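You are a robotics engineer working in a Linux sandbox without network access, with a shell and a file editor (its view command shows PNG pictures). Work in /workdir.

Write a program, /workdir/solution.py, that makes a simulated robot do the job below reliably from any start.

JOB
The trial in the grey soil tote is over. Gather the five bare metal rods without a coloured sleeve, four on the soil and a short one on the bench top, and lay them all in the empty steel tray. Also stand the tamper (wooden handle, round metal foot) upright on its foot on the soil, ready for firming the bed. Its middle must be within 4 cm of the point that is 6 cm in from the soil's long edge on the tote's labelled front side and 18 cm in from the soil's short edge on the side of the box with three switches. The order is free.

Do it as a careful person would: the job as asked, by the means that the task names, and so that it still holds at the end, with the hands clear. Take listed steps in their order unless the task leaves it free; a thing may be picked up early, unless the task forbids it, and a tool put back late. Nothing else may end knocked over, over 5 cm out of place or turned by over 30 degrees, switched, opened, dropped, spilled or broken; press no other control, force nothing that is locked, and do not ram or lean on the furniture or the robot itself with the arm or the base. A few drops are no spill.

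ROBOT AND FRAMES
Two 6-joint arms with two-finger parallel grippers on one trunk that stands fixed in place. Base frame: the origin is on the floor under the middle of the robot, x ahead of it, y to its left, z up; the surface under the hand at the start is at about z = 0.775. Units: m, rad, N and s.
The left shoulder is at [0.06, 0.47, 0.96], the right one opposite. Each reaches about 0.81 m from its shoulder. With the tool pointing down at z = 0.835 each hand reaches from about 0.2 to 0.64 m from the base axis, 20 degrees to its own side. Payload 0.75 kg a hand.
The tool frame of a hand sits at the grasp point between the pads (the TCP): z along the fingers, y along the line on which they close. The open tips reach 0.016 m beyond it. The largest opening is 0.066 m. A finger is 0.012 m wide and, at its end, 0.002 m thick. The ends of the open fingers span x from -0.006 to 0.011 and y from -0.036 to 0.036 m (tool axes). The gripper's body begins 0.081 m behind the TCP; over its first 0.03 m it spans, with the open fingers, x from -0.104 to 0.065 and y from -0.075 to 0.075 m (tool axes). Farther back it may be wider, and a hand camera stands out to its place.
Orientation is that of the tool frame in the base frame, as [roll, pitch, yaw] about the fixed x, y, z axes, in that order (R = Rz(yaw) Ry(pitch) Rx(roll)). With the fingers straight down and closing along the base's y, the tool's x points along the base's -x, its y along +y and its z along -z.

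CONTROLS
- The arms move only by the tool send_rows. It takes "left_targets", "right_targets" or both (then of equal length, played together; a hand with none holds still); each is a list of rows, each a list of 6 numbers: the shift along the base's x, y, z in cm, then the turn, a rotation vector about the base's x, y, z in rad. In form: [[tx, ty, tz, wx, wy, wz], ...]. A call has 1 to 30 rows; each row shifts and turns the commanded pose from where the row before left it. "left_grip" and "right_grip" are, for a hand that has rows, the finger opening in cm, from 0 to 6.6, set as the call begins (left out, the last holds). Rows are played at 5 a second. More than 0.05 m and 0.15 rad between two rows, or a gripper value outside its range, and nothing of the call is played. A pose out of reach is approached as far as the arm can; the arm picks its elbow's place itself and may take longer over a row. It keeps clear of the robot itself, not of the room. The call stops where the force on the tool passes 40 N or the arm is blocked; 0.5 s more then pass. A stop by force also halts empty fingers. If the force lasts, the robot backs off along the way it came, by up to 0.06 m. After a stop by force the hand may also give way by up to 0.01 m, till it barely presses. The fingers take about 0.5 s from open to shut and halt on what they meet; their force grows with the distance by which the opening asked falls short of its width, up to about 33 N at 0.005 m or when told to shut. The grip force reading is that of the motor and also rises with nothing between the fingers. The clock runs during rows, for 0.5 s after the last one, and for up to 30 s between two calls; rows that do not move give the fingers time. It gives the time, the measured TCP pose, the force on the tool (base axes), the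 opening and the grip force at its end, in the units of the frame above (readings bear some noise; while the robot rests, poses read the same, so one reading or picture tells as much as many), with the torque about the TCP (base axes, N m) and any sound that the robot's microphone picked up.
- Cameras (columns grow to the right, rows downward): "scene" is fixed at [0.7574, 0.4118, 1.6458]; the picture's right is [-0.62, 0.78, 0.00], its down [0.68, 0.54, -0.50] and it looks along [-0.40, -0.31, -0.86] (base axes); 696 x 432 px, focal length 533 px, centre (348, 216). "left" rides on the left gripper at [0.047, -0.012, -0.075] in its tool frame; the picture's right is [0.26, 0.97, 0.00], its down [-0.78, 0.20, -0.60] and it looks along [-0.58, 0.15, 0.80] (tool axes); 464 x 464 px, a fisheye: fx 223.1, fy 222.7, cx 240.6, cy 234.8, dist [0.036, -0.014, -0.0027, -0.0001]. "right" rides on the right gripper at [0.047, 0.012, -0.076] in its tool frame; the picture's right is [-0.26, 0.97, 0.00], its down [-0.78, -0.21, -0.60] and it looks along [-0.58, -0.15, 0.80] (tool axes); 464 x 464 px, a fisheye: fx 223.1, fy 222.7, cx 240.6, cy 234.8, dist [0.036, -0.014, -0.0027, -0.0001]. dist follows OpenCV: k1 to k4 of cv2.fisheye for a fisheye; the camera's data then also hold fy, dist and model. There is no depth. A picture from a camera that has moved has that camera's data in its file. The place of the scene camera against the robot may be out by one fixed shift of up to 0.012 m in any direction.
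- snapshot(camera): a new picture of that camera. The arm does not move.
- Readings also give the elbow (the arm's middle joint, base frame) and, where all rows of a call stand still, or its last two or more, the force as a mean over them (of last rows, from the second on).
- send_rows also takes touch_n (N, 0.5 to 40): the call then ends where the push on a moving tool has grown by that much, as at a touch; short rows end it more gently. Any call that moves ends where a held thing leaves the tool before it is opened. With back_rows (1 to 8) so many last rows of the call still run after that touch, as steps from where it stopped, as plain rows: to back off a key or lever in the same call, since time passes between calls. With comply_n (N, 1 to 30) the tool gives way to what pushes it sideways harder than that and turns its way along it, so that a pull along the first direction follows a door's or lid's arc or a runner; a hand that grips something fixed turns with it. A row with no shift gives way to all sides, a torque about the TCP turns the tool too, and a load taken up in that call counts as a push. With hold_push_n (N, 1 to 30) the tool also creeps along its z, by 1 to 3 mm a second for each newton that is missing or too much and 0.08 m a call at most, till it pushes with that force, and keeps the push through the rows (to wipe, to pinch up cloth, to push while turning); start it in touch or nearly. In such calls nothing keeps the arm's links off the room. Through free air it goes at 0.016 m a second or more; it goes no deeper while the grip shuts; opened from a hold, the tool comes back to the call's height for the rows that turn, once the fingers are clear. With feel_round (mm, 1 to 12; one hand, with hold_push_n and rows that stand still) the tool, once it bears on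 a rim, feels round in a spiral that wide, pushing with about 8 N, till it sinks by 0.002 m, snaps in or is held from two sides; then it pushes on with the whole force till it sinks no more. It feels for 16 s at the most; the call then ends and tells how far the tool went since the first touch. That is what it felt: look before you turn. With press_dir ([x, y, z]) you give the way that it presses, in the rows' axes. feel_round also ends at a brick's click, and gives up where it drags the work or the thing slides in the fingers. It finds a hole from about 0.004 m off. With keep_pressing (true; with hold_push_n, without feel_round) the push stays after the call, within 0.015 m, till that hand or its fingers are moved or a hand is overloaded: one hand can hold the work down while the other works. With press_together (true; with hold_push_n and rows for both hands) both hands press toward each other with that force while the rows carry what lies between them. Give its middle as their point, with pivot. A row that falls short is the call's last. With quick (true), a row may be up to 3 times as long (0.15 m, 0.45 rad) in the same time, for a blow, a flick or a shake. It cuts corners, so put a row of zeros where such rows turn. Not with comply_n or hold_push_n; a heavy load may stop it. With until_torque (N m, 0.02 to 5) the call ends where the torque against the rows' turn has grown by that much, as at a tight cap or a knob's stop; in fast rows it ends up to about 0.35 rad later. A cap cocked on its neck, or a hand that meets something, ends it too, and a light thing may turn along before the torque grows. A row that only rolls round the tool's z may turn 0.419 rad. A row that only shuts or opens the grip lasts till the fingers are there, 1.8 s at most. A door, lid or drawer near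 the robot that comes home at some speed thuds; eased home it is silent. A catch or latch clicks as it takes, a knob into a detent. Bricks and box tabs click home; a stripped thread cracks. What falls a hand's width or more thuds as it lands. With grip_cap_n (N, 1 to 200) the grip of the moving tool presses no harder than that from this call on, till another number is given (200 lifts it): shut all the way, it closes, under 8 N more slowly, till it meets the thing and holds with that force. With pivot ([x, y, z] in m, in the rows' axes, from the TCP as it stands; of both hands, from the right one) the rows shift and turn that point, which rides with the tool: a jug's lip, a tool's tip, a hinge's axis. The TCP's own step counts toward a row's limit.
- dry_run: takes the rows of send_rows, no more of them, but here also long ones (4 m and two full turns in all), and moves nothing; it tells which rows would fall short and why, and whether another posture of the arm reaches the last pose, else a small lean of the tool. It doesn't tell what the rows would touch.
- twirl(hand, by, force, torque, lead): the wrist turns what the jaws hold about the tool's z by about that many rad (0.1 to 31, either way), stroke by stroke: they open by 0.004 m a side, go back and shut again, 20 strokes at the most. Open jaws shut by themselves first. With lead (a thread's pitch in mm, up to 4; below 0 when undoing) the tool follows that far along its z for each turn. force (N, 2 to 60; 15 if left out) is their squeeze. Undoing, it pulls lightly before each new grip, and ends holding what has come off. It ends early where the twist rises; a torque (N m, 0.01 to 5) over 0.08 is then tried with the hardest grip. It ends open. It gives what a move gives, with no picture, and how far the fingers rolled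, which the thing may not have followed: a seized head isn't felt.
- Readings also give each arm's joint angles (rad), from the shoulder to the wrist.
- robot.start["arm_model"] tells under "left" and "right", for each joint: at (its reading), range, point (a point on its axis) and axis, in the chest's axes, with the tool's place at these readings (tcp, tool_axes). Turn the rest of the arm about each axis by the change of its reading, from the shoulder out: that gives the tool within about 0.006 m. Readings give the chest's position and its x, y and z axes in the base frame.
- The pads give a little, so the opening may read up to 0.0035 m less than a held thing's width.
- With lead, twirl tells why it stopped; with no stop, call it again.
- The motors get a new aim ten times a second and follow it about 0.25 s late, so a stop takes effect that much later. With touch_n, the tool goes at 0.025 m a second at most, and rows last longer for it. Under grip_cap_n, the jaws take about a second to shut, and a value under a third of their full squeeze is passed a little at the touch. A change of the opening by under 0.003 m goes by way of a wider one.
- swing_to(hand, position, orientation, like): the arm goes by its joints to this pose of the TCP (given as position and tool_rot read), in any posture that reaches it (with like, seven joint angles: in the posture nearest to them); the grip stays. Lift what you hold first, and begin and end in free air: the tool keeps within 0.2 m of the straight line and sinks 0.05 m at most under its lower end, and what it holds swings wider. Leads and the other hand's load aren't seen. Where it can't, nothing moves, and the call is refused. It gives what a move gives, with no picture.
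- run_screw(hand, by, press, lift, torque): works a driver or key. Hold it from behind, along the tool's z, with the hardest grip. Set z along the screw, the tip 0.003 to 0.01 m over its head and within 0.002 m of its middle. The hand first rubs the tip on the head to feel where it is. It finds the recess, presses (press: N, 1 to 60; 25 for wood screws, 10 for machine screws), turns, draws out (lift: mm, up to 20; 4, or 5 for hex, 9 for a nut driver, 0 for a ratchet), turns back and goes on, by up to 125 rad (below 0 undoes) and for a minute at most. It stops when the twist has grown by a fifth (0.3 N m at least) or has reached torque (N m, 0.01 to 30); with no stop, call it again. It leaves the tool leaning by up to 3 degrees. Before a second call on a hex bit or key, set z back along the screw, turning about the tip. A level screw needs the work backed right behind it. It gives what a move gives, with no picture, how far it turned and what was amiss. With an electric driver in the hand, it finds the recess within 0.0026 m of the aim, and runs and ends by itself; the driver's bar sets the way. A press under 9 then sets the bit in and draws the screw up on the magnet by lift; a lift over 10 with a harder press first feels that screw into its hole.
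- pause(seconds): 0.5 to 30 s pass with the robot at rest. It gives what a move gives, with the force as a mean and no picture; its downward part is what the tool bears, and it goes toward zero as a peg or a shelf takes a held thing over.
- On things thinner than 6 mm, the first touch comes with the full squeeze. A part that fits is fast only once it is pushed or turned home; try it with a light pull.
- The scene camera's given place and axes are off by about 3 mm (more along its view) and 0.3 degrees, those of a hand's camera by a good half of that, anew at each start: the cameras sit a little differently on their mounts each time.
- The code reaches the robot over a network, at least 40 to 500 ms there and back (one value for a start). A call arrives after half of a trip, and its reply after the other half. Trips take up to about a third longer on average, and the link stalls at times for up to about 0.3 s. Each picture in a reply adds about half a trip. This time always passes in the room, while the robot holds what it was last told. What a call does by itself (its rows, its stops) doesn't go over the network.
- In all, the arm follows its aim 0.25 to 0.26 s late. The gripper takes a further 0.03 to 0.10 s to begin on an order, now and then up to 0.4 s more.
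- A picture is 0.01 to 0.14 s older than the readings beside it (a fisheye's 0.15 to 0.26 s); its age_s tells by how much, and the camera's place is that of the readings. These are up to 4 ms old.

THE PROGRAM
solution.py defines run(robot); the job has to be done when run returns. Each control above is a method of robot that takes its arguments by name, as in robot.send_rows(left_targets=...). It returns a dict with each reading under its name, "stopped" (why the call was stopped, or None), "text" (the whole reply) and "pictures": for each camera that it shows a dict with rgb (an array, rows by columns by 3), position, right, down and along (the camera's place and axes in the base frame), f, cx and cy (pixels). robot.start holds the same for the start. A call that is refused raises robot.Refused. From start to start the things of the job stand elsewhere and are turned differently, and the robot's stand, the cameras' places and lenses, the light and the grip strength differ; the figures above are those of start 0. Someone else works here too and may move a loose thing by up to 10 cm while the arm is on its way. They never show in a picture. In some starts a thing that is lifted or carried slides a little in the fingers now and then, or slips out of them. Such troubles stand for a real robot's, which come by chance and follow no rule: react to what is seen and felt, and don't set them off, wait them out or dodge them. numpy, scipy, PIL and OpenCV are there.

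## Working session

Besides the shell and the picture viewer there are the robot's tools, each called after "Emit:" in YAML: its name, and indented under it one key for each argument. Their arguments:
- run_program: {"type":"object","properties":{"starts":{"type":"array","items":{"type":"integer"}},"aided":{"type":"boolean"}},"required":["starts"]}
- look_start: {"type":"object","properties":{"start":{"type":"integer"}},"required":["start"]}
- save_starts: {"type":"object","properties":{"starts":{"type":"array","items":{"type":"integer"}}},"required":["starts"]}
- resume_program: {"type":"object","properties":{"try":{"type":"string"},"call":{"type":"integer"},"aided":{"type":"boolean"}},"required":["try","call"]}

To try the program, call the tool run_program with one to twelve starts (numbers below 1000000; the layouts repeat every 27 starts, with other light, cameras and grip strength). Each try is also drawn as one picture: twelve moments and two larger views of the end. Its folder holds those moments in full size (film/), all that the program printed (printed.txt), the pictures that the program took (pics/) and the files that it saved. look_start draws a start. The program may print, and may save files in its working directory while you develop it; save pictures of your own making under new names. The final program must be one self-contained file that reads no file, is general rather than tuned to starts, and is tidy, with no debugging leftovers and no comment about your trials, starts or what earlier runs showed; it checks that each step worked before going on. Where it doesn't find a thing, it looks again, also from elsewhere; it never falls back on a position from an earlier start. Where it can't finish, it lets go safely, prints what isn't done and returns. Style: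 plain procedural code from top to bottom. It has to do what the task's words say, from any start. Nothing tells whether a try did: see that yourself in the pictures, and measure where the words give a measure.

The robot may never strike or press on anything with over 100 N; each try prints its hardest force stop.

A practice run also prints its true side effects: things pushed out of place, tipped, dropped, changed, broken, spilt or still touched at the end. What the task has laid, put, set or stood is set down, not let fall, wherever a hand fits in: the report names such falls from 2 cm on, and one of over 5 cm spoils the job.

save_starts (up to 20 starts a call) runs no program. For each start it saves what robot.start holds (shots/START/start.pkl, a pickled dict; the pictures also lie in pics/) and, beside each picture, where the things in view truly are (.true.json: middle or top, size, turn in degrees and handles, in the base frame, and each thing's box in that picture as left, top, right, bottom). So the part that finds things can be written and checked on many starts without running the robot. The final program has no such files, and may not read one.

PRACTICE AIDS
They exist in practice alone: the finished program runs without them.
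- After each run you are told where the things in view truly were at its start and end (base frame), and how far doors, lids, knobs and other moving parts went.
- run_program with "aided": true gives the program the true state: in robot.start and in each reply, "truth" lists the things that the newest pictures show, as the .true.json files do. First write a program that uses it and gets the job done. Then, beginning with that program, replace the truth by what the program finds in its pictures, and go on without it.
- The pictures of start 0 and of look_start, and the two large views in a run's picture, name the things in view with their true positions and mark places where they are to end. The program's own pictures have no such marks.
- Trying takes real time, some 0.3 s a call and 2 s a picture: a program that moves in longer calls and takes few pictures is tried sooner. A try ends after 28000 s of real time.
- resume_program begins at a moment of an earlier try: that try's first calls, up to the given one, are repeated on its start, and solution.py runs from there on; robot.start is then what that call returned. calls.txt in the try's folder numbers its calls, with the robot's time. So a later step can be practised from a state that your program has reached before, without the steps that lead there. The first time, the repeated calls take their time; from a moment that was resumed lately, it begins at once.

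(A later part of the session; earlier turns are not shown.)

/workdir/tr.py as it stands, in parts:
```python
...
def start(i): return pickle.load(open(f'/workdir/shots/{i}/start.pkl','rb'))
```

View /tmp/m4000.png

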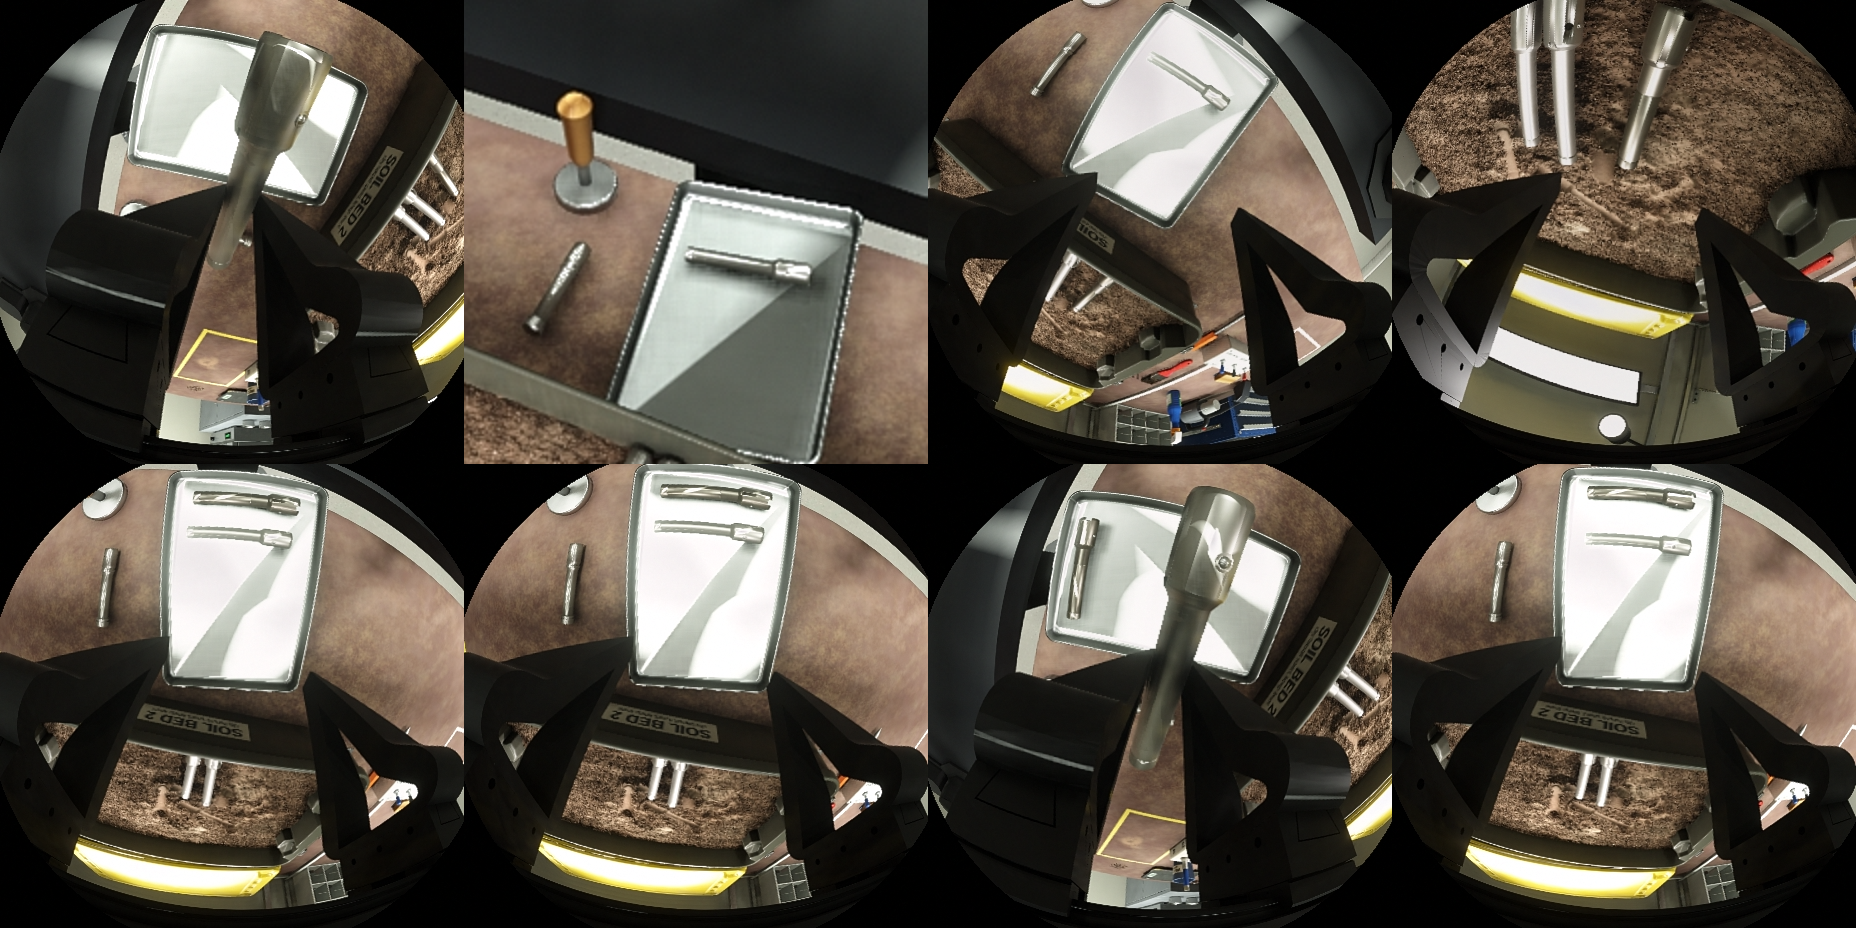

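```bash
cd /workdir && cat src/x_dev.py | head -120; cat > solution.py <<'EOF'
import numpy as np
from scipy.spatial.transform import Rotation
def show(tag, r):
    R = Rotation.from_euler('xyz', r['left_tool_rot']).as_matrix()
    print(tag, 'pos', np.round(r['left_position'], 4), 'rot', np.round(r['left_tool_rot'], 3), 'gap', r['left_finger_gap'], 'grip', r['left_gripper_force'], 'stopped', r.get('stopped'))
    for t in r.get('truth', []):
        if 'top metal' in str(t.get('name')):
            print('   ', t)
            if 'middle' in t:
                print('    in tool', np.round((np.array(t['middle']) - r['left_position']) @ R, 4))
def run(robot):
    print(robot.start.get('text'))
    if 'left_position' in robot.start: show('start', robot.start)
    for k in range(2):
        r = robot.pause(seconds=1.0)
        s = robot.snapshot(camera='left')
        r['truth'] = s.get('truth', [])
        show('pause', r)
EOF
```

```text
DROPS = {}  # DEV
DEV = dict(truth={}, count=0, prefill=True)  # DEV
def log(*words):  # DEV
    with open('log.txt', 'a') as file: print(*words, file=file)  # DEV
def dev_start(robot):  # DEV
    np.set_printoptions(suppress=True, linewidth=250)  # DEV
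    if 'left' not in (robot.start.get('pictures') or {}) or 'right' not in robot.start['pictures']:  # DEV
        robot.start['pictures'] = {side: robot.snapshot(camera=side)['pictures'][side] for side in ('left', 'right')}  # DEV
    dev_truth(robot.start)  # DEV
    rng = np.random.default_rng(int(robot.start['pictures']['left']['rgb'].sum()))  # DEV
    DEV['drop'] = {k: int(rng.integers(*v)) for k, v in DROPS.items()} if robot.start['time'] < 1 else {}  # DEV
    log('drops', DEV['drop'])  # DEV
def dev_truth(reply):  # DEV
    for t in reply.get('truth') or []:  # DEV
        if 'centre' in t and 'yaw' in t and 'tilt' in t and 'sleeved' not in t['name']:  # DEV
            now = np.r_[np.array(t['centre']) * 1000, t['yaw'], t['tilt']]  # DEV
            if t['name'] not in DEV['truth'] or np.abs(now - DEV['truth'][t['name']]).max() > 2.5:  # DEV
                DEV['truth'][t['name']] = now  # DEV
                log('          TRUE', t['name'], now)  # DEV
def dev_rod(r):  # DEV
    return '(%.0f %.0f %.0f L%.0f w%.0f s%.2f %s g%.3f)' % (r['place'][0] * 1000, r['place'][1] * 1000, np.degrees(wrap(r['place'][2])), r['length'] * 1000, r.get('width', 0) * 1000, r.get('strength', 0), ''.join('yn'[not e] for e in r.get('ends_seen', [])), r.get('ground', 0))  # DEV
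def dev_tamper(t):  # DEV
    return None if t is None else '(%s %s)' % (np.round(t['foot'] * 1000), np.round(t['axis'], 2))  # DEV
def dev_move(arm, reply, rows, options):  # DEV
    p = arm['pose']  # DEV
    log('  %5.1f %s n%d' % (reply['time'], arm['side'][0], len(rows)), np.round(p[:3] * 1000).astype(int), np.round(np.degrees(p[3:])).astype(int), 'L%.3f' % posture(arm, p)[0], 'F', np.round(reply[arm['side'] + '_contact_force']).astype(int), 'g%.1f' % (arm['gap'] * 1000), 'HP' if 'hold_push_n' in options else '', ('STOP ' + reply['stopped'][11:70]) if reply['stopped'] else '', [l for l in reply['text'].split('\n') if l and not l.startswith(('left', 'right', 'time', 'chest', 'stop'))] or '')  # DEV
    dev_truth(reply)  # DEV
def dev_look(arm, picture, world, ok):  # DEV
    import pickle  # DEV
    DEV['count'] += 1  # DEV
    log('      look%d' % DEV['count'], 'off', np.round(arm['offset'] * 1000, 1), 'slack', np.round(np.degrees(arm['slack']), 1), DEV.get('reg'), '' if ok else 'NOT LOCATED')  # DEV
    keep = {k: v for k, v in picture.items() if k not in ('redness', 'brown', 'wood', 'log', 'lit')}  # DEV
    pickle.dump(dict(picture=keep, lit=picture['lit'] > 0.5, cast=arm['cast'], load=arm['load'], pose=arm['pose'], ok=ok, truth=dict(DEV['truth']), world={k: v for k, v in world.items() if k != 'scene'}), open('look%02d.pkl' % DEV['count'], 'wb'))  # DEV
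def dev_drop(robot, arm, rows, options):  # DEV
    if not arm['load'] or 'hold_push_n' in options: return False  # DEV
    kind = 'tamper' if len(arm['load']) > 12 else 'rod'  # DEV
    if DEV['drop'].get(kind) is None: return False  # DEV
    if DEV['drop'][kind] >= len(rows):  # DEV
        DEV['drop'][kind] -= len(rows); return False  # DEV
    n = DEV['drop'].pop(kind)  # DEV
    if n: play(robot, arm, rows[:n])  # DEV
    log('DROP', kind)  # DEV
    arm.update(load=[], slipped=True)  # DEV
    play(robot, arm, rows[n:n + 2], 0.066)  # DEV
    return True  # DEV
def dev_resume(robot, world):  # DEV
    if robot.start['time'] > 1 and DEV.get('prefill'):  # DEV
        scene = scene_picture(robot)  # DEV
        see_tray(world, scene)  # DEV
        world['laid'] = [dict(rod, seen=True) for rod in find_laid_rods(scene, world)]  # DEV
        world['laid'] += [dict(place=NOWHERE.copy(), length=0.1, seen=True)] * 0  # DEV
```

Emit:
resume_program:
  try: "038_start4000"
  call: 14
  aided: true

```text
start 4000: the program ran to its end; ended at 34 s after 4 calls; force stops 0; side effects: rod across is still touched; picture: runs/039_start4000/film.png
truly, at the start (base frame, m): top metal rod middle [0.622, 0.256, 0.856], turned -87.0 degrees; steel tray top [0.355, 0.115, 0.778], turned 10.0 degrees; thick metal rod middle [0.625, 0.201, 0.857], turned -92.0 degrees; long metal rod middle [0.63, 0.14, 0.858], turned -86.0 degrees; bottom metal rod middle [0.626, 0.108, 0.857], turned -91.0 degrees; short metal rod middle [0.394, -0.067, 0.785], turned -90.0 degrees; soil tamper middle [0.261, -0.104, 0.842], turned -175.0 degrees; near soil patch top [0.605, 0.21, 0.848], turned -90.0 degrees; steel tray middle [0.355, 0.115, 0.787], turned 10.0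 degrees
truly, at the end (base frame, m): top metal rod middle [0.627, 0.248, 0.924], turned -86.0 degrees; steel tray top [0.355, 0.115, 0.778], turned 10.0 degrees; thick metal rod middle [0.625, 0.201, 0.857], turned -92.0 degrees; long metal rod middle [0.63, 0.14, 0.858], turned -86.0 degrees; bottom metal rod middle [0.626, 0.108, 0.857], turned -91.0 degrees; short metal rod middle [0.394, -0.067, 0.785], turned -90.0 degrees; soil tamper middle [0.261, -0.104, 0.842], turned -175.0 degrees; near soil patch top [0.605, 0.21, 0.848], turned -90.0 degrees; soil probe middle [0.61, 0.55, 0.785], turned 0.0 degrees; steel tray middle [0.355, 0.115, 0.787], turned 10.0 degrees; high spot switch middle [0.68, 0.629, 0.84], turned to 18.0 degrees (shut -18.0, open 18.0)
truly, parts that move: high spot switch turns from -18 (shut) to 18 (open) degrees: 18 at the start, 18 to 18 on the way, 18 at the end
time: 29.2
left_position: [0.6303, 0.2426, 0.9404]
left_tool_rot: [-3.042, 0.374, -2.962]
left_contact_force: [30.3, -14.8, 2.0]
left_moment: [0.24, 0.34, 0.11]
left_finger_gap: 0.0147
left_gripper_force: 27.1
left_joint angles: [0.419, 0.723, 0.0, 0.916, -0.134, 1.14, 0.613]
left_elbow: [0.2791, 0.3717, 1.145]
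right_position: [0.2678, -0.5508, 1.088]
right_tool_rot: [3.117, 0.003, 3.138]
right_contact_force: [-1.5, 1.2, -1.1]
right_moment: [-0.07, -0.08, -0.03]
right_finger_gap: 0.066
right_gripper_force: 0.0
right_joint angles: [-0.391, -0.44, 0.0, 1.908, 0.024, 1.681, -0.386]
right_elbow: [-0.0106, -0.4439, 1.2536]
left joints allow a turn about the tool's z of: [3.665, -2.443]
chest position: [-0.0001, 0.0001, 0.96]
chest axes: [[1.0, 0.0, 0.0], [0.0, 1.0, 0.0], [0.0, 0.0, 1.0]]
start pos [0.6303 0.2426 0.9404] rot [-3.042  0.374 -2.962] gap 0.0147 grip 27.1 stopped None
    {'name': 'top metal rod', 'centre': [0.627, 0.248, 0.924], 'size': [0.023, 0.023, 0.128], 'yaw': -86.0, 'tilt': 88, 'foot_top_z': [0.907, 0.941]}
pause pos [0.6301 0.2428 0.9406] rot [-3.041  0.374 -2.962] gap 0.0147 grip 27.2 stopped None
    {'name': 'top metal rod', 'centre': [0.627, 0.248, 0.924], 'size': [0.023, 0.023, 0.128], 'yaw': -86.0, 'tilt': 88, 'foot_top_z': [0.907, 0.941]}
pause pos [0.63   0.243  0.9409] rot [-3.041  0.374 -2.962] gap 0.0147 grip 26.9 stopped None
    {'name': 'top metal rod', 'centre': [0.627, 0.248, 0.924], 'size': [0.023, 0.023, 0.128], 'yaw': -86.0, 'tilt': 88, 'foot_top_z': [0.908, 0.941]}
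```

Emit:
resume_program:
  try: "038_start4000"
  call: 18
  aided: true

```text
start 4000: the program ran to its end; ended at 41 s after 4 calls; force stops 0; side effects: rod across is still touched; picture: runs/040_start4000/film.png
truly, at the start (base frame, m): top metal rod middle [0.622, 0.256, 0.856], turned -87.0 degrees; steel tray top [0.355, 0.115, 0.778], turned 10.0 degrees; thick metal rod middle [0.625, 0.201, 0.857], turned -92.0 degrees; long metal rod middle [0.63, 0.14, 0.858], turned -86.0 degrees; bottom metal rod middle [0.626, 0.108, 0.857], turned -91.0 degrees; short metal rod middle [0.394, -0.067, 0.785], turned -90.0 degrees; soil tamper middle [0.261, -0.104, 0.842], turned -175.0 degrees; near soil patch top [0.605, 0.21, 0.848], turned -90.0 degrees; steel tray middle [0.355, 0.115, 0.787], turned 10.0 degrees
truly, at the end (base frame, m): top metal rod middle [0.356, 0.086, 1.006], turned 179.0 degrees; steel tray top [0.355, 0.115, 0.778], turned 10.0 degrees; thick metal rod middle [0.625, 0.201, 0.857], turned -92.0 degrees; long metal rod middle [0.63, 0.14, 0.858], turned -86.0 degrees; bottom metal rod middle [0.626, 0.108, 0.857], turned -91.0 degrees; short metal rod middle [0.394, -0.067, 0.785], turned -90.0 degrees; soil tamper middle [0.261, -0.104, 0.842], turned -175.0 degrees; near soil patch top [0.605, 0.21, 0.848], turned -90.0 degrees; steel tray middle [0.355, 0.115, 0.787], turned 10.0 degrees
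truly, parts that move: high spot switch turns from -18 (shut) to 18 (open) degrees: 18 at the start, 18 to 18 on the way, 18 at the end
time: 36.8
left_position: [0.3566, 0.0678, 1.0179]
left_tool_rot: [3.07, -0.054, 1.838]
left_contact_force: [-5.4, 8.2, -3.1]
left_mean force: [-5.39, 9.02, -2.65]
left_moment: [-0.08, 0.07, -0.02]
left_finger_gap: 0.0148
left_gripper_force: 26.8
left_joint angles: [0.97, 0.545, 0.0, 0.922, -0.087, 1.702, -0.346]
left_elbow: [0.1757, 0.2988, 1.1861]
right_position: [0.2679, -0.5504, 1.088]
right_tool_rot: [3.117, 0.002, 3.138]
right_contact_force: [-1.5, 0.7, -0.2]
right_mean force: [-1.23, 0.68, -0.53]
right_moment: [-0.09, -0.05, -0.05]
right_finger_gap: 0.066
right_gripper_force: 0.1
right_joint angles: [-0.393, -0.44, 0.0, 1.908, 0.024, 1.681, -0.386]
right_elbow: [-0.0083, -0.4436, 1.259]
chest position: [-0.0001, 0.0001, 0.96]
chest axes: [[1.0, 0.0, 0.0], [0.0, 1.0, 0.0], [0.0, 0.0, 1.0]]
start pos [0.3566 0.0678 1.0179] rot [ 3.07  -0.054  1.838] gap 0.0148 grip 26.8 stopped None
    {'name': 'top metal rod', 'centre': [0.356, 0.086, 1.007], 'size': [0.023, 0.023, 0.128], 'yaw': 179.0, 'tilt': 67, 'foot_top_z': [0.968, 1.046]}
pause pos [0.3565 0.0676 1.0179] rot [ 3.07  -0.054  1.838] gap 0.0148 grip 27.1 stopped None
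    {'name': 'top metal rod', 'centre': [0.356, 0.086, 1.006], 'size': [0.023, 0.023, 0.128], 'yaw': 179.0, 'tilt': 67, 'foot_top_z': [0.968, 1.045]}
pause pos [0.3565 0.0675 1.0177] rot [ 3.07  -0.054  1.838] gap 0.0148 grip 27.7 stopped None
    {'name': 'top metal rod', 'centre': [0.356, 0.086, 1.006], 'size': [0.023, 0.023, 0.128], 'yaw': 179.0, 'tilt': 67, 'foot_top_z': [0.967, 1.045]}
```

Emit:
resume_program:
  try: "038_start4000"
  call: 20
  aided: true

```text
start 4000: the program ran to its end; ended at 45 s after 4 calls; force stops 0; side effects: rod across is still touched; picture: runs/041_start4000/film.png
truly, at the start (base frame, m): top metal rod middle [0.622, 0.256, 0.856], turned -87.0 degrees; steel tray top [0.355, 0.115, 0.778], turned 10.0 degrees; thick metal rod middle [0.625, 0.201, 0.857], turned -92.0 degrees; long metal rod middle [0.63, 0.14, 0.858], turned -86.0 degrees; bottom metal rod middle [0.626, 0.108, 0.857], turned -91.0 degrees; short metal rod middle [0.394, -0.067, 0.785], turned -90.0 degrees; soil tamper middle [0.261, -0.104, 0.842], turned -175.0 degrees; near soil patch top [0.605, 0.21, 0.848], turned -90.0 degrees; steel tray middle [0.355, 0.115, 0.787], turned 10.0 degrees
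truly, at the end (base frame, m): top metal rod middle [0.255, 0.1, 0.855], turned -169.0 degrees; steel tray top [0.355, 0.115, 0.778], turned 10.0 degrees; thick metal rod middle [0.625, 0.201, 0.857], turned -92.0 degrees; long metal rod middle [0.63, 0.14, 0.858], turned -86.0 degrees; bottom metal rod middle [0.626, 0.108, 0.857], turned -91.0 degrees; short metal rod middle [0.394, -0.067, 0.785], turned -90.0 degrees; soil tamper middle [0.261, -0.104, 0.842], turned -175.0 degrees; near soil patch top [0.605, 0.21, 0.848], turned -90.0 degrees; steel tray middle [0.355, 0.115, 0.787], turned 10.0 degrees
truly, parts that move: high spot switch turns from -18 (shut) to 18 (open) degrees: 18 at the start, 18 to 18 on the way, 18 at the end
time: 40.5
left_position: [0.256, 0.0905, 0.8662]
left_tool_rot: [-3.011, 0.293, 1.892]
left_contact_force: [9.9, -14.3, -4.1]
left_moment: [0.32, 0.21, -0.1]
left_finger_gap: 0.0146
left_gripper_force: 27.1
left_joint angles: [1.002, 0.262, 0.0, 1.948, 0.311, 0.703, -0.482]
left_elbow: [0.1301, 0.3567, 1.233]
right_position: [0.2679, -0.5509, 1.0878]
right_tool_rot: [3.117, 0.001, 3.138]
right_contact_force: [-1.2, 0.8, -0.8]
right_moment: [-0.04, -0.04, -0.03]
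right_finger_gap: 0.066
right_gripper_force: 0.0
right_joint angles: [-0.393, -0.44, 0.0, 1.908, 0.024, 1.681, -0.386]
right_elbow: [-0.0106, -0.4439, 1.2536]
left joints allow a turn about the tool's z of: [2.443, -3.491]
chest position: [-0.0001, 0.0001, 0.96]
chest axes: [[1.0, 0.0, 0.0], [0.0, 1.0, 0.0], [0.0, 0.0, 1.0]]
start pos [0.256  0.0905 0.8662] rot [-3.011  0.293  1.892] gap 0.0146 grip 27.1 stopped None
    {'name': 'top metal rod', 'centre': [0.256, 0.1, 0.855], 'size': [0.023, 0.023, 0.128], 'yaw': -169.0, 'tilt': 86, 'foot_top_z': [0.837, 0.873]}
pause pos [0.2557 0.0905 0.8662] rot [-3.011  0.295  1.892] gap 0.0146 grip 27.2 stopped None
    {'name': 'top metal rod', 'centre': [0.255, 0.1, 0.855], 'size': [0.023, 0.023, 0.128], 'yaw': -169.0, 'tilt': 87, 'foot_top_z': [0.837, 0.873]}
pause pos [0.2553 0.0909 0.866 ] rot [-3.011  0.295  1.892] gap 0.0146 grip 27.3 stopped None
    {'name': 'top metal rod', 'centre': [0.255, 0.1, 0.855], 'size': [0.023, 0.023, 0.128], 'yaw': -169.0, 'tilt': 87, 'foot_top_z': [0.837, 0.873]}
```

```bash
cd /workdir && cp final_v1.py solution.py && md5sum solution.py
```

```text
56adf0b10f09dfdbb7c67d8fd1f288e9  solution.py
```

Emit:
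run_program:
  starts: [4012,4013,4014,4015,4016,4017,4018,4019,4020,4021,4022,4023]
  aided: false

```text
start 4012: the program ran to its end; ended at 312 s after 194 calls; force stops 0; side effects: none; picture: runs/042_start4012/film.png
truly, at the start (base frame, m): top metal rod middle [0.622, 0.255, 0.856], turned -87.0 degrees; steel tray top [0.371, 0.259, 0.778], turned -90.0 degrees; thick metal rod middle [0.625, 0.201, 0.857], turned -92.0 degrees; long metal rod middle [0.63, 0.14, 0.858], turned -86.0 degrees; bottom metal rod middle [0.626, 0.107, 0.857], turned -91.0 degrees; short metal rod middle [0.394, -0.067, 0.785], turned -90.0 degrees; soil tamper middle [0.245, -0.101, 0.842], turned -175.0 degrees; near soil patch top [0.605, 0.21, 0.848], turned -90.0 degrees; steel tray middle [0.371, 0.259, 0.787], turned -90.0 degrees
truly, at the end (base frame, m): top metal rod middle [0.37, 0.361, 0.789], turned -91.0 degrees; steel tray top [0.37, 0.256, 0.778], turned -90.0 degrees; thick metal rod middle [0.366, 0.309, 0.791], turned 90.0 degrees; long metal rod middle [0.372, 0.257, 0.791], turned 90.0 degrees; bottom metal rod middle [0.375, 0.21, 0.789], turned 92.0 degrees; short metal rod middle [0.368, 0.169, 0.789], turned -91.0 degrees; soil tamper middle [0.608, 0.21, 0.914], turned -131.0 degrees; near soil patch top [0.605, 0.21, 0.848], turned -90.0 degrees; steel tray middle [0.37, 0.256, 0.787], turned -90.0 degrees
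truly, parts that move: high spot switch turns from -18 (shut) to 18 (open) degrees: 18 at the start, 18 to 18 on the way, 18 at the end; light bar switch turns from -18 (shut) to 18 (open) degrees: 18 at the start, 18 to 18 on the way, 18 at the end
Done: the rods lie in the tray and the tamper stands on the soil.

start 4013: the program ran to its end; ended at 279 s after 168 calls; force stops 0; side effects: none; picture: runs/042_start4013/film.png
truly, at the start (base frame, m): top metal rod middle [0.622, 0.306, 0.856], turned -87.0 degrees; steel tray top [0.387, 0.256, 0.778], turned -106.0 degrees; thick metal rod middle [0.625, 0.251, 0.857], turned -92.0 degrees; long metal rod middle [0.63, 0.19, 0.858], turned -86.0 degrees; bottom metal rod middle [0.626, 0.158, 0.857], turned -91.0 degrees; short metal rod middle [0.394, -0.017, 0.785], turned -90.0 degrees; soil tamper middle [0.378, -0.091, 0.842], turned 20.0 degrees; near soil patch top [0.605, 0.26, 0.848], turned -90.0 degrees; steel tray middle [0.387, 0.256, 0.787], turned -106.0 degrees
truly, at the end (base frame, m): top metal rod middle [0.409, 0.347, 0.789], turned -107.0 degrees; steel tray top [0.385, 0.249, 0.778], turned -105.0 degrees; thick metal rod middle [0.392, 0.291, 0.791], turned -108.0 degrees; long metal rod middle [0.372, 0.208, 0.79], turned 74.0 degrees; bottom metal rod middle [0.353, 0.158, 0.789], turned 75.0 degrees; short metal rod middle [0.383, 0.252, 0.789], turned -106.0 degrees; soil tamper middle [0.613, 0.263, 0.914], turned 60.0 degrees; near soil patch top [0.605, 0.26, 0.848], turned -90.0 degrees
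truly, parts that move: high spot switch turns from -18 (shut) to 18 (open) degrees: 18 at the start, 18 to 18 on the way, 18 at the end; light bar switch turns from -18 (shut) to 18 (open) degrees: 18 at the start, 18 to 18 on the way, 18 at the end
Done: the rods lie in the tray and the tamper stands on the soil.

start 4014: the program ran to its end; ended at 285 s after 168 calls; force stops 0; side effects: none; picture: runs/042_start4014/film.png
truly, at the start (base frame, m): top metal rod middle [0.622, 0.256, 0.856], turned -87.0 degrees; steel tray top [0.323, 0.252, 0.778], turned -103.0 degrees; thick metal rod middle [0.625, 0.201, 0.857], turned -92.0 degrees; long metal rod middle [0.63, 0.14, 0.858], turned -86.0 degrees; bottom metal rod middle [0.626, 0.108, 0.857], turned -91.0 degrees; short metal rod middle [0.394, -0.067, 0.785], turned -90.0 degrees; soil tamper middle [0.251, -0.141, 0.842], turned 72.0 degrees; near soil patch top [0.605, 0.21, 0.848], turned -90.0 degrees; steel tray middle [0.323, 0.252, 0.787], turned -103.0 degrees; sleeved rod middle [0.71, -0.52, 0.855], turned 60.0 degrees; sleeved rod middle [0.71, -0.4, 0.855], turned -40.0 degrees; sleeved rod middle [0.77, -0.46, 0.855], turned -150.0 degrees; sleeved rod middle [0.77, -0.52, 0.855], turned -100.0 degrees; rod rack middle [0.74, -0.43, 0.796], turned -90.0 degrees; sleeved rod middle [0.77, -0.4, 0.855], turned 160.0 degrees; sleeved rod middle [0.77, -0.34, 0.855], turned 110.0 degrees
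truly, at the end (base frame, m): top metal rod middle [0.325, 0.25, 0.789], turned -104.0 degrees; steel tray top [0.322, 0.247, 0.778], turned -103.0 degrees; thick metal rod middle [0.342, 0.346, 0.791], turned 76.0 degrees; long metal rod middle [0.334, 0.299, 0.79], turned 77.0 degrees; bottom metal rod middle [0.308, 0.201, 0.789], turned 76.0 degrees; short metal rod middle [0.298, 0.158, 0.789], turned -104.0 degrees; soil tamper middle [0.609, 0.211, 0.914], turned 62.0 degrees; near soil patch top [0.605, 0.21, 0.848], turned -90.0 degrees
truly, parts that move: high spot switch turns from -18 (shut) to 18 (open) degrees: 18 at the start, 18 to 18 on the way, 18 at the end; light bar switch turns from -18 (shut) to 18 (open) degrees: 18 at the start, 18 to 18 on the way, 18 at the end
Done: the rods lie in the tray and the tamper stands on the soil.

start 4015: the program ran to its end; ended at 283 s after 173 calls; force stops 0; side effects: none; picture: runs/042_start4015/film.png
truly, at the start (base frame, m): top metal rod middle [0.622, 0.306, 0.856], turned -87.0 degrees; steel tray top [0.368, 0.167, 0.778], turned 29.0 degrees; thick metal rod middle [0.625, 0.251, 0.857], turned -92.0 degrees; long metal rod middle [0.63, 0.19, 0.858], turned -86.0 degrees; bottom metal rod middle [0.626, 0.158, 0.857], turned -91.0 degrees; short metal rod middle [0.394, -0.017, 0.785], turned -90.0 degrees; soil tamper middle [0.352, -0.085, 0.842], turned 162.0 degrees; near soil patch top [0.605, 0.26, 0.848], turned -90.0 degrees; steel tray middle [0.368, 0.167, 0.787], turned 29.0 degrees
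truly, at the end (base frame, m): top metal rod middle [0.446, 0.203, 0.789], turned -152.0 degrees; steel tray top [0.364, 0.166, 0.778], turned 30.0 degrees; thick metal rod middle [0.393, 0.181, 0.791], turned -151.0 degrees; long metal rod middle [0.36, 0.159, 0.79], turned 28.0 degrees; bottom metal rod middle [0.315, 0.138, 0.789], turned 28.0 degrees; short metal rod middle [0.275, 0.116, 0.789], turned -149.0 degrees; soil tamper middle [0.609, 0.258, 0.914], turned -157.0 degrees; near soil patch top [0.605, 0.26, 0.848], turned -90.0 degrees
truly, parts that move: high spot switch turns from -18 (shut) to 18 (open) degrees: 18 at the start, 18 to 18 on the way, 18 at the end; light bar switch turns from -18 (shut) to 18 (open) degrees: 18 at the start, 18 to 18 on the way, 18 at the end
Done: the rods lie in the tray and the tamper stands on the soil.

start 4016: the program ran to its end; ended at 309 s after 179 calls; force stops 0; side effects: none; picture: runs/042_start4016/film.png
truly, at the start (base frame, m): top metal rod middle [0.672, 0.305, 0.856], turned -87.0 degrees; steel tray top [0.392, 0.271, 0.778], turned -162.0 degrees; thick metal rod middle [0.675, 0.251, 0.857], turned -92.0 degrees; long metal rod middle [0.681, 0.19, 0.858], turned -86.0 degrees; bottom metal rod middle [0.676, 0.157, 0.857], turned -91.0 degrees; short metal rod middle [0.444, -0.017, 0.785], turned -90.0 degrees; soil tamper middle [0.334, -0.131, 0.842], turned -163.0 degrees; near soil patch top [0.655, 0.26, 0.848], turned -90.0 degrees; steel tray middle [0.392, 0.271, 0.787], turned -162.0 degrees
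truly, at the end (base frame, m): top metal rod middle [0.361, 0.277, 0.789], turned 36.0 degrees; steel tray top [0.403, 0.275, 0.778], turned -162.0 degrees; thick metal rod middle [0.283, 0.234, 0.791], turned 23.0 degrees; long metal rod middle [0.434, 0.29, 0.791], turned 20.0 degrees; bottom metal rod middle [0.316, 0.25, 0.789], turned 20.0 degrees; short metal rod middle [0.485, 0.307, 0.789], turned 19.0 degrees; soil tamper middle [0.666, 0.263, 0.914], turned -99.0 degrees; near soil patch top [0.655, 0.26, 0.848], turned -90.0 degrees; steel tray middle [0.403, 0.275, 0.787], turned -162.0 degrees
truly, parts that move: high spot switch turns from -18 (shut) to 18 (open) degrees: 18 at the start, 18 to 18 on the way, 18 at the end; light bar switch turns from -18 (shut) to 18 (open) degrees: 18 at the start, 18 to 18 on the way, 18 at the end
Done: the rods lie in the tray and the tamper stands on the soil.

start 4017: the program ran to its end; ended at 329 s after 182 calls; force stops 0; side effects: none; picture: runs/042_start4017/film.png
truly, at the start (base frame, m): top metal rod middle [0.622, 0.305, 0.856], turned -87.0 degrees; steel tray top [0.347, 0.215, 0.778], turned 92.0 degrees; thick metal rod middle [0.625, 0.251, 0.857], turned -92.0 degrees; long metal rod middle [0.631, 0.19, 0.858], turned -86.0 degrees; bottom metal rod middle [0.626, 0.157, 0.857], turned -91.0 degrees; short metal rod middle [0.394, -0.017, 0.785], turned -90.0 degrees; soil tamper middle [0.241, -0.024, 0.842], turned -91.0 degrees; near soil patch top [0.605, 0.26, 0.848], turned -90.0 degrees; steel tray middle [0.347, 0.215, 0.787], turned 92.0 degrees
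truly, at the end (base frame, m): top metal rod middle [0.34, 0.313, 0.789], turned -88.0 degrees; steel tray top [0.347, 0.209, 0.778], turned 93.0 degrees; thick metal rod middle [0.343, 0.265, 0.791], turned -89.0 degrees; long metal rod middle [0.346, 0.215, 0.791], turned 91.0 degrees; bottom metal rod middle [0.347, 0.165, 0.789], turned 92.0 degrees; short metal rod middle [0.345, 0.136, 0.789], turned 92.0 degrees; soil tamper middle [0.612, 0.264, 0.914], turned -30.0 degrees; near soil patch top [0.605, 0.26, 0.848], turned -90.0 degrees
truly, parts that move: high spot switch turns from -18 (shut) to 18 (open) degrees: 18 at the start, 18 to 18 on the way, 18 at the end; light bar switch turns from -18 (shut) to 18 (open) degrees: 18 at the start, 18 to 18 on the way, 18 at the end
The load slipped out of the fingers.
Done: the rods lie in the tray and the tamper stands on the soil.

start 4018: the program ran to its end; ended at 309 s after 171 calls; force stops 0; side effects: none; picture: runs/042_start4018/film.png
truly, at the start (base frame, m): top metal rod middle [0.622, 0.255, 0.856], turned -87.0 degrees; steel tray top [0.363, 0.213, 0.778], turned -81.0 degrees; thick metal rod middle [0.625, 0.201, 0.857], turned -92.0 degrees; long metal rod middle [0.63, 0.14, 0.858], turned -86.0 degrees; bottom metal rod middle [0.626, 0.107, 0.857], turned -91.0 degrees; short metal rod middle [0.394, -0.067, 0.785], turned -90.0 degrees; soil tamper middle [0.272, -0.057, 0.842], turned 19.0 degrees; near soil patch top [0.605, 0.21, 0.848], turned -90.0 degrees; steel tray middle [0.363, 0.213, 0.787], turned -81.0 degrees
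truly, at the end (base frame, m): top metal rod middle [0.352, 0.308, 0.789], turned -81.0 degrees; steel tray top [0.363, 0.213, 0.778], turned -81.0 degrees; thick metal rod middle [0.362, 0.259, 0.791], turned -81.0 degrees; long metal rod middle [0.366, 0.21, 0.79], turned 99.0 degrees; bottom metal rod middle [0.381, 0.152, 0.789], turned -81.0 degrees; short metal rod middle [0.384, 0.118, 0.789], turned 100.0 degrees; soil tamper middle [0.611, 0.205, 0.914], turned 60.0 degrees; near soil patch top [0.605, 0.21, 0.848], turned -90.0 degrees
truly, parts that move: high spot switch turns from -18 (shut) to 18 (open) degrees: 18 at the start, 18 to 18 on the way, 18 at the end; light bar switch turns from -18 (shut) to 18 (open) degrees: 18 at the start, 18 to 18 on the way, 18 at the end
Done: the rods lie in the tray and the tamper stands on the soil.

start 4019: the program ran to its end; ended at 267 s after 165 calls; force stops 0; side effects: none; picture: runs/042_start4019/film.png
truly, at the start (base frame, m): top metal rod middle [0.622, 0.305, 0.856], turned -87.0 degrees; steel tray top [0.328, 0.272, 0.778], turned -82.0 degrees; thick metal rod middle [0.625, 0.251, 0.857], turned -92.0 degrees; long metal rod middle [0.631, 0.19, 0.858], turned -86.0 degrees; bottom metal rod middle [0.626, 0.157, 0.857], turned -91.0 degrees; short metal rod middle [0.394, -0.017, 0.785], turned -90.0 degrees; soil tamper middle [0.393, 0.058, 0.842], turned 175.0 degrees; near soil patch top [0.605, 0.26, 0.848], turned -90.0 degrees; steel tray middle [0.328, 0.272, 0.787], turned -82.0 degrees
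truly, at the end (base frame, m): top metal rod middle [0.329, 0.267, 0.789], turned -83.0 degrees; steel tray top [0.328, 0.266, 0.778], turned -82.0 degrees; thick metal rod middle [0.318, 0.318, 0.791], turned -84.0 degrees; long metal rod middle [0.31, 0.375, 0.791], turned 98.0 degrees; bottom metal rod middle [0.332, 0.214, 0.789], turned 99.0 degrees; short metal rod middle [0.34, 0.162, 0.789], turned -81.0 degrees; soil tamper middle [0.607, 0.261, 0.914], turned -156.0 degrees; near soil patch top [0.605, 0.26, 0.848], turned -90.0 degrees; steel tray middle [0.328, 0.266, 0.787], turned -82.0 degrees
truly, parts that move: high spot switch turns from -18 (shut) to 18 (open) degrees: 18 at the start, 18 to 18 on the way, 18 at the end; light bar switch turns from -18 (shut) to 18 (open) degrees: 18 at the start, 18 to 18 on the way, 18 at the end
Done: the rods lie in the tray and the tamper stands on the soil.

start 4020: the program ran to its end; ended at 304 s after 174 calls; force stops 1, the hardest at 40 N; side effects: none; picture: runs/042_start4020/film.png
truly, at the start (base frame, m): top metal rod middle [0.672, 0.305, 0.856], turned -87.0 degrees; steel tray top [0.406, 0.18, 0.778], turned 12.0 degrees; thick metal rod middle [0.675, 0.251, 0.857], turned -92.0 degrees; long metal rod middle [0.681, 0.19, 0.858], turned -86.0 degrees; bottom metal rod middle [0.676, 0.157, 0.857], turned -91.0 degrees; short metal rod middle [0.444, -0.017, 0.785], turned -90.0 degrees; soil tamper middle [0.392, -0.154, 0.842], turned -96.0 degrees; near soil patch top [0.655, 0.26, 0.848], turned -90.0 degrees; steel tray middle [0.406, 0.18, 0.787], turned 12.0 degrees
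truly, at the end (base frame, m): top metal rod middle [0.318, 0.159, 0.789], turned 10.0 degrees; steel tray top [0.408, 0.181, 0.778], turned 12.0 degrees; thick metal rod middle [0.36, 0.17, 0.791], turned 13.0 degrees; long metal rod middle [0.404, 0.177, 0.791], turned 13.0 degrees; bottom metal rod middle [0.448, 0.189, 0.789], turned 13.0 degrees; short metal rod middle [0.487, 0.204, 0.789], turned 12.0 degrees; soil tamper middle [0.661, 0.263, 0.914], turned -86.0 degrees; near soil patch top [0.655, 0.26, 0.848], turned -90.0 degrees
truly, parts that move: high spot switch turns from -18 (shut) to 18 (open) degrees: 18 at the start, 18 to 18 on the way, 18 at the end; light bar switch turns from -18 (shut) to 18 (open) degrees: 18 at the start, 18 to 18 on the way, 18 at the end
Done: the rods lie in the tray and the tamper stands on the soil.

start 4021: the program ran to its end; ended at 357 s after 178 calls; force stops 0; side effects: none; picture: runs/042_start4021/film.png
truly, at the start (base frame, m): top metal rod middle [0.622, 0.255, 0.856], turned -87.0 degrees; steel tray top [0.364, 0.158, 0.778], turned 84.0 degrees; thick metal rod middle [0.625, 0.201, 0.857], turned -92.0 degrees; long metal rod middle [0.63, 0.14, 0.858], turned -86.0 degrees; bottom metal rod middle [0.626, 0.107, 0.857], turned -91.0 degrees; short metal rod middle [0.394, -0.067, 0.785], turned -90.0 degrees; soil tamper middle [0.27, -0.118, 0.842], turned 162.0 degrees; near soil patch top [0.605, 0.21, 0.848], turned -90.0 degrees; steel tray middle [0.364, 0.158, 0.787], turned 84.0 degrees
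truly, at the end (base frame, m): top metal rod middle [0.369, 0.269, 0.789], turned -97.0 degrees; steel tray top [0.363, 0.157, 0.778], turned 84.0 degrees; thick metal rod middle [0.375, 0.203, 0.791], turned 84.0 degrees; long metal rod middle [0.374, 0.164, 0.791], turned 80.0 degrees; bottom metal rod middle [0.366, 0.114, 0.789], turned 85.0 degrees; short metal rod middle [0.357, 0.078, 0.789], turned -96.0 degrees; soil tamper middle [0.608, 0.216, 0.914], turned -152.0 degrees; near soil patch top [0.605, 0.21, 0.848], turned -90.0 degrees
truly, parts that move: high spot switch turns from -18 (shut) to 18 (open) degrees: 18 at the start, 18 to 18 on the way, 18 at the end; light bar switch turns from -18 (shut) to 18 (open) degrees: 18 at the start, 18 to 18 on the way, 18 at the end
Done: the rods lie in the tray and the tamper stands on the soil.

start 4022: the program ran to its end; ended at 277 s after 166 calls; force stops 0; side effects: none; picture: runs/042_start4022/film.png
truly, at the start (base frame, m): top metal rod middle [0.622, 0.256, 0.856], turned -87.0 degrees; steel tray top [0.387, 0.183, 0.778], turned 113.0 degrees; thick metal rod middle [0.625, 0.201, 0.857], turned -92.0 degrees; long metal rod middle [0.63, 0.14, 0.858], turned -86.0 degrees; bottom metal rod middle [0.626, 0.108, 0.857], turned -91.0 degrees; short metal rod middle [0.394, -0.067, 0.785], turned -90.0 degrees; soil tamper middle [0.351, -0.16, 0.842], turned -178.0 degrees; near soil patch top [0.605, 0.21, 0.848], turned -90.0 degrees; steel tray middle [0.387, 0.183, 0.787], turned 113.0 degrees
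truly, at the end (base frame, m): top metal rod middle [0.344, 0.292, 0.789], turned -67.0 degrees; steel tray top [0.387, 0.184, 0.778], turned 113.0 degrees; thick metal rod middle [0.367, 0.231, 0.791], turned 113.0 degrees; long metal rod middle [0.392, 0.177, 0.791], turned -66.0 degrees; bottom metal rod middle [0.409, 0.145, 0.789], turned -59.0 degrees; short metal rod middle [0.419, 0.106, 0.789], turned -66.0 degrees; soil tamper middle [0.61, 0.211, 0.914], turned -173.0 degrees; near soil patch top [0.605, 0.21, 0.848], turned -90.0 degrees
truly, parts that move: high spot switch turns from -18 (shut) to 18 (open) degrees: 18 at the start, 18 to 18 on the way, 18 at the end; light bar switch turns from -18 (shut) to 18 (open) degrees: 18 at the start, 18 to 18 on the way, 18 at the end
Done: the rods lie in the tray and the tamper stands on the soil.

start 4023: the program ran to its end; ended at 324 s after 165 calls; force stops 0; side effects: none; picture: runs/042_start4023/film.png
truly, at the start (base frame, m): top metal rod middle [0.622, 0.256, 0.856], turned -87.0 degrees; steel tray top [0.35, 0.157, 0.778], turned -70.0 degrees; thick metal rod middle [0.625, 0.201, 0.857], turned -92.0 degrees; long metal rod middle [0.63, 0.14, 0.858], turned -86.0 degrees; bottom metal rod middle [0.626, 0.108, 0.857], turned -91.0 degrees; short metal rod middle [0.394, -0.067, 0.785], turned -90.0 degrees; soil tamper middle [0.266, -0.117, 0.842], turned 110.0 degrees; near soil patch top [0.605, 0.21, 0.848], turned -90.0 degrees; steel tray middle [0.35, 0.157, 0.787], turned -70.0 degrees
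truly, at the end (base frame, m): top metal rod middle [0.315, 0.26, 0.789], turned -71.0 degrees; steel tray top [0.349, 0.159, 0.778], turned -70.0 degrees; thick metal rod middle [0.331, 0.206, 0.791], turned 110.0 degrees; long metal rod middle [0.351, 0.16, 0.791], turned 110.0 degrees; bottom metal rod middle [0.368, 0.118, 0.789], turned 110.0 degrees; short metal rod middle [0.378, 0.082, 0.789], turned 110.0 degrees; soil tamper middle [0.611, 0.209, 0.914], turned 155.0 degrees; near soil patch top [0.605, 0.21, 0.848], turned -90.0 degrees
truly, parts that move: high spot switch turns from -18 (shut) to 18 (open) degrees: 18 at the start, 18 to 18 on the way, 18 at the end; light bar switch turns from -18 (shut) to 18 (open) degrees: 18 at the start, 18 to 18 on the way, 18 at the end
Done: the rods lie in the tray and the tamper stands on the soil.
```

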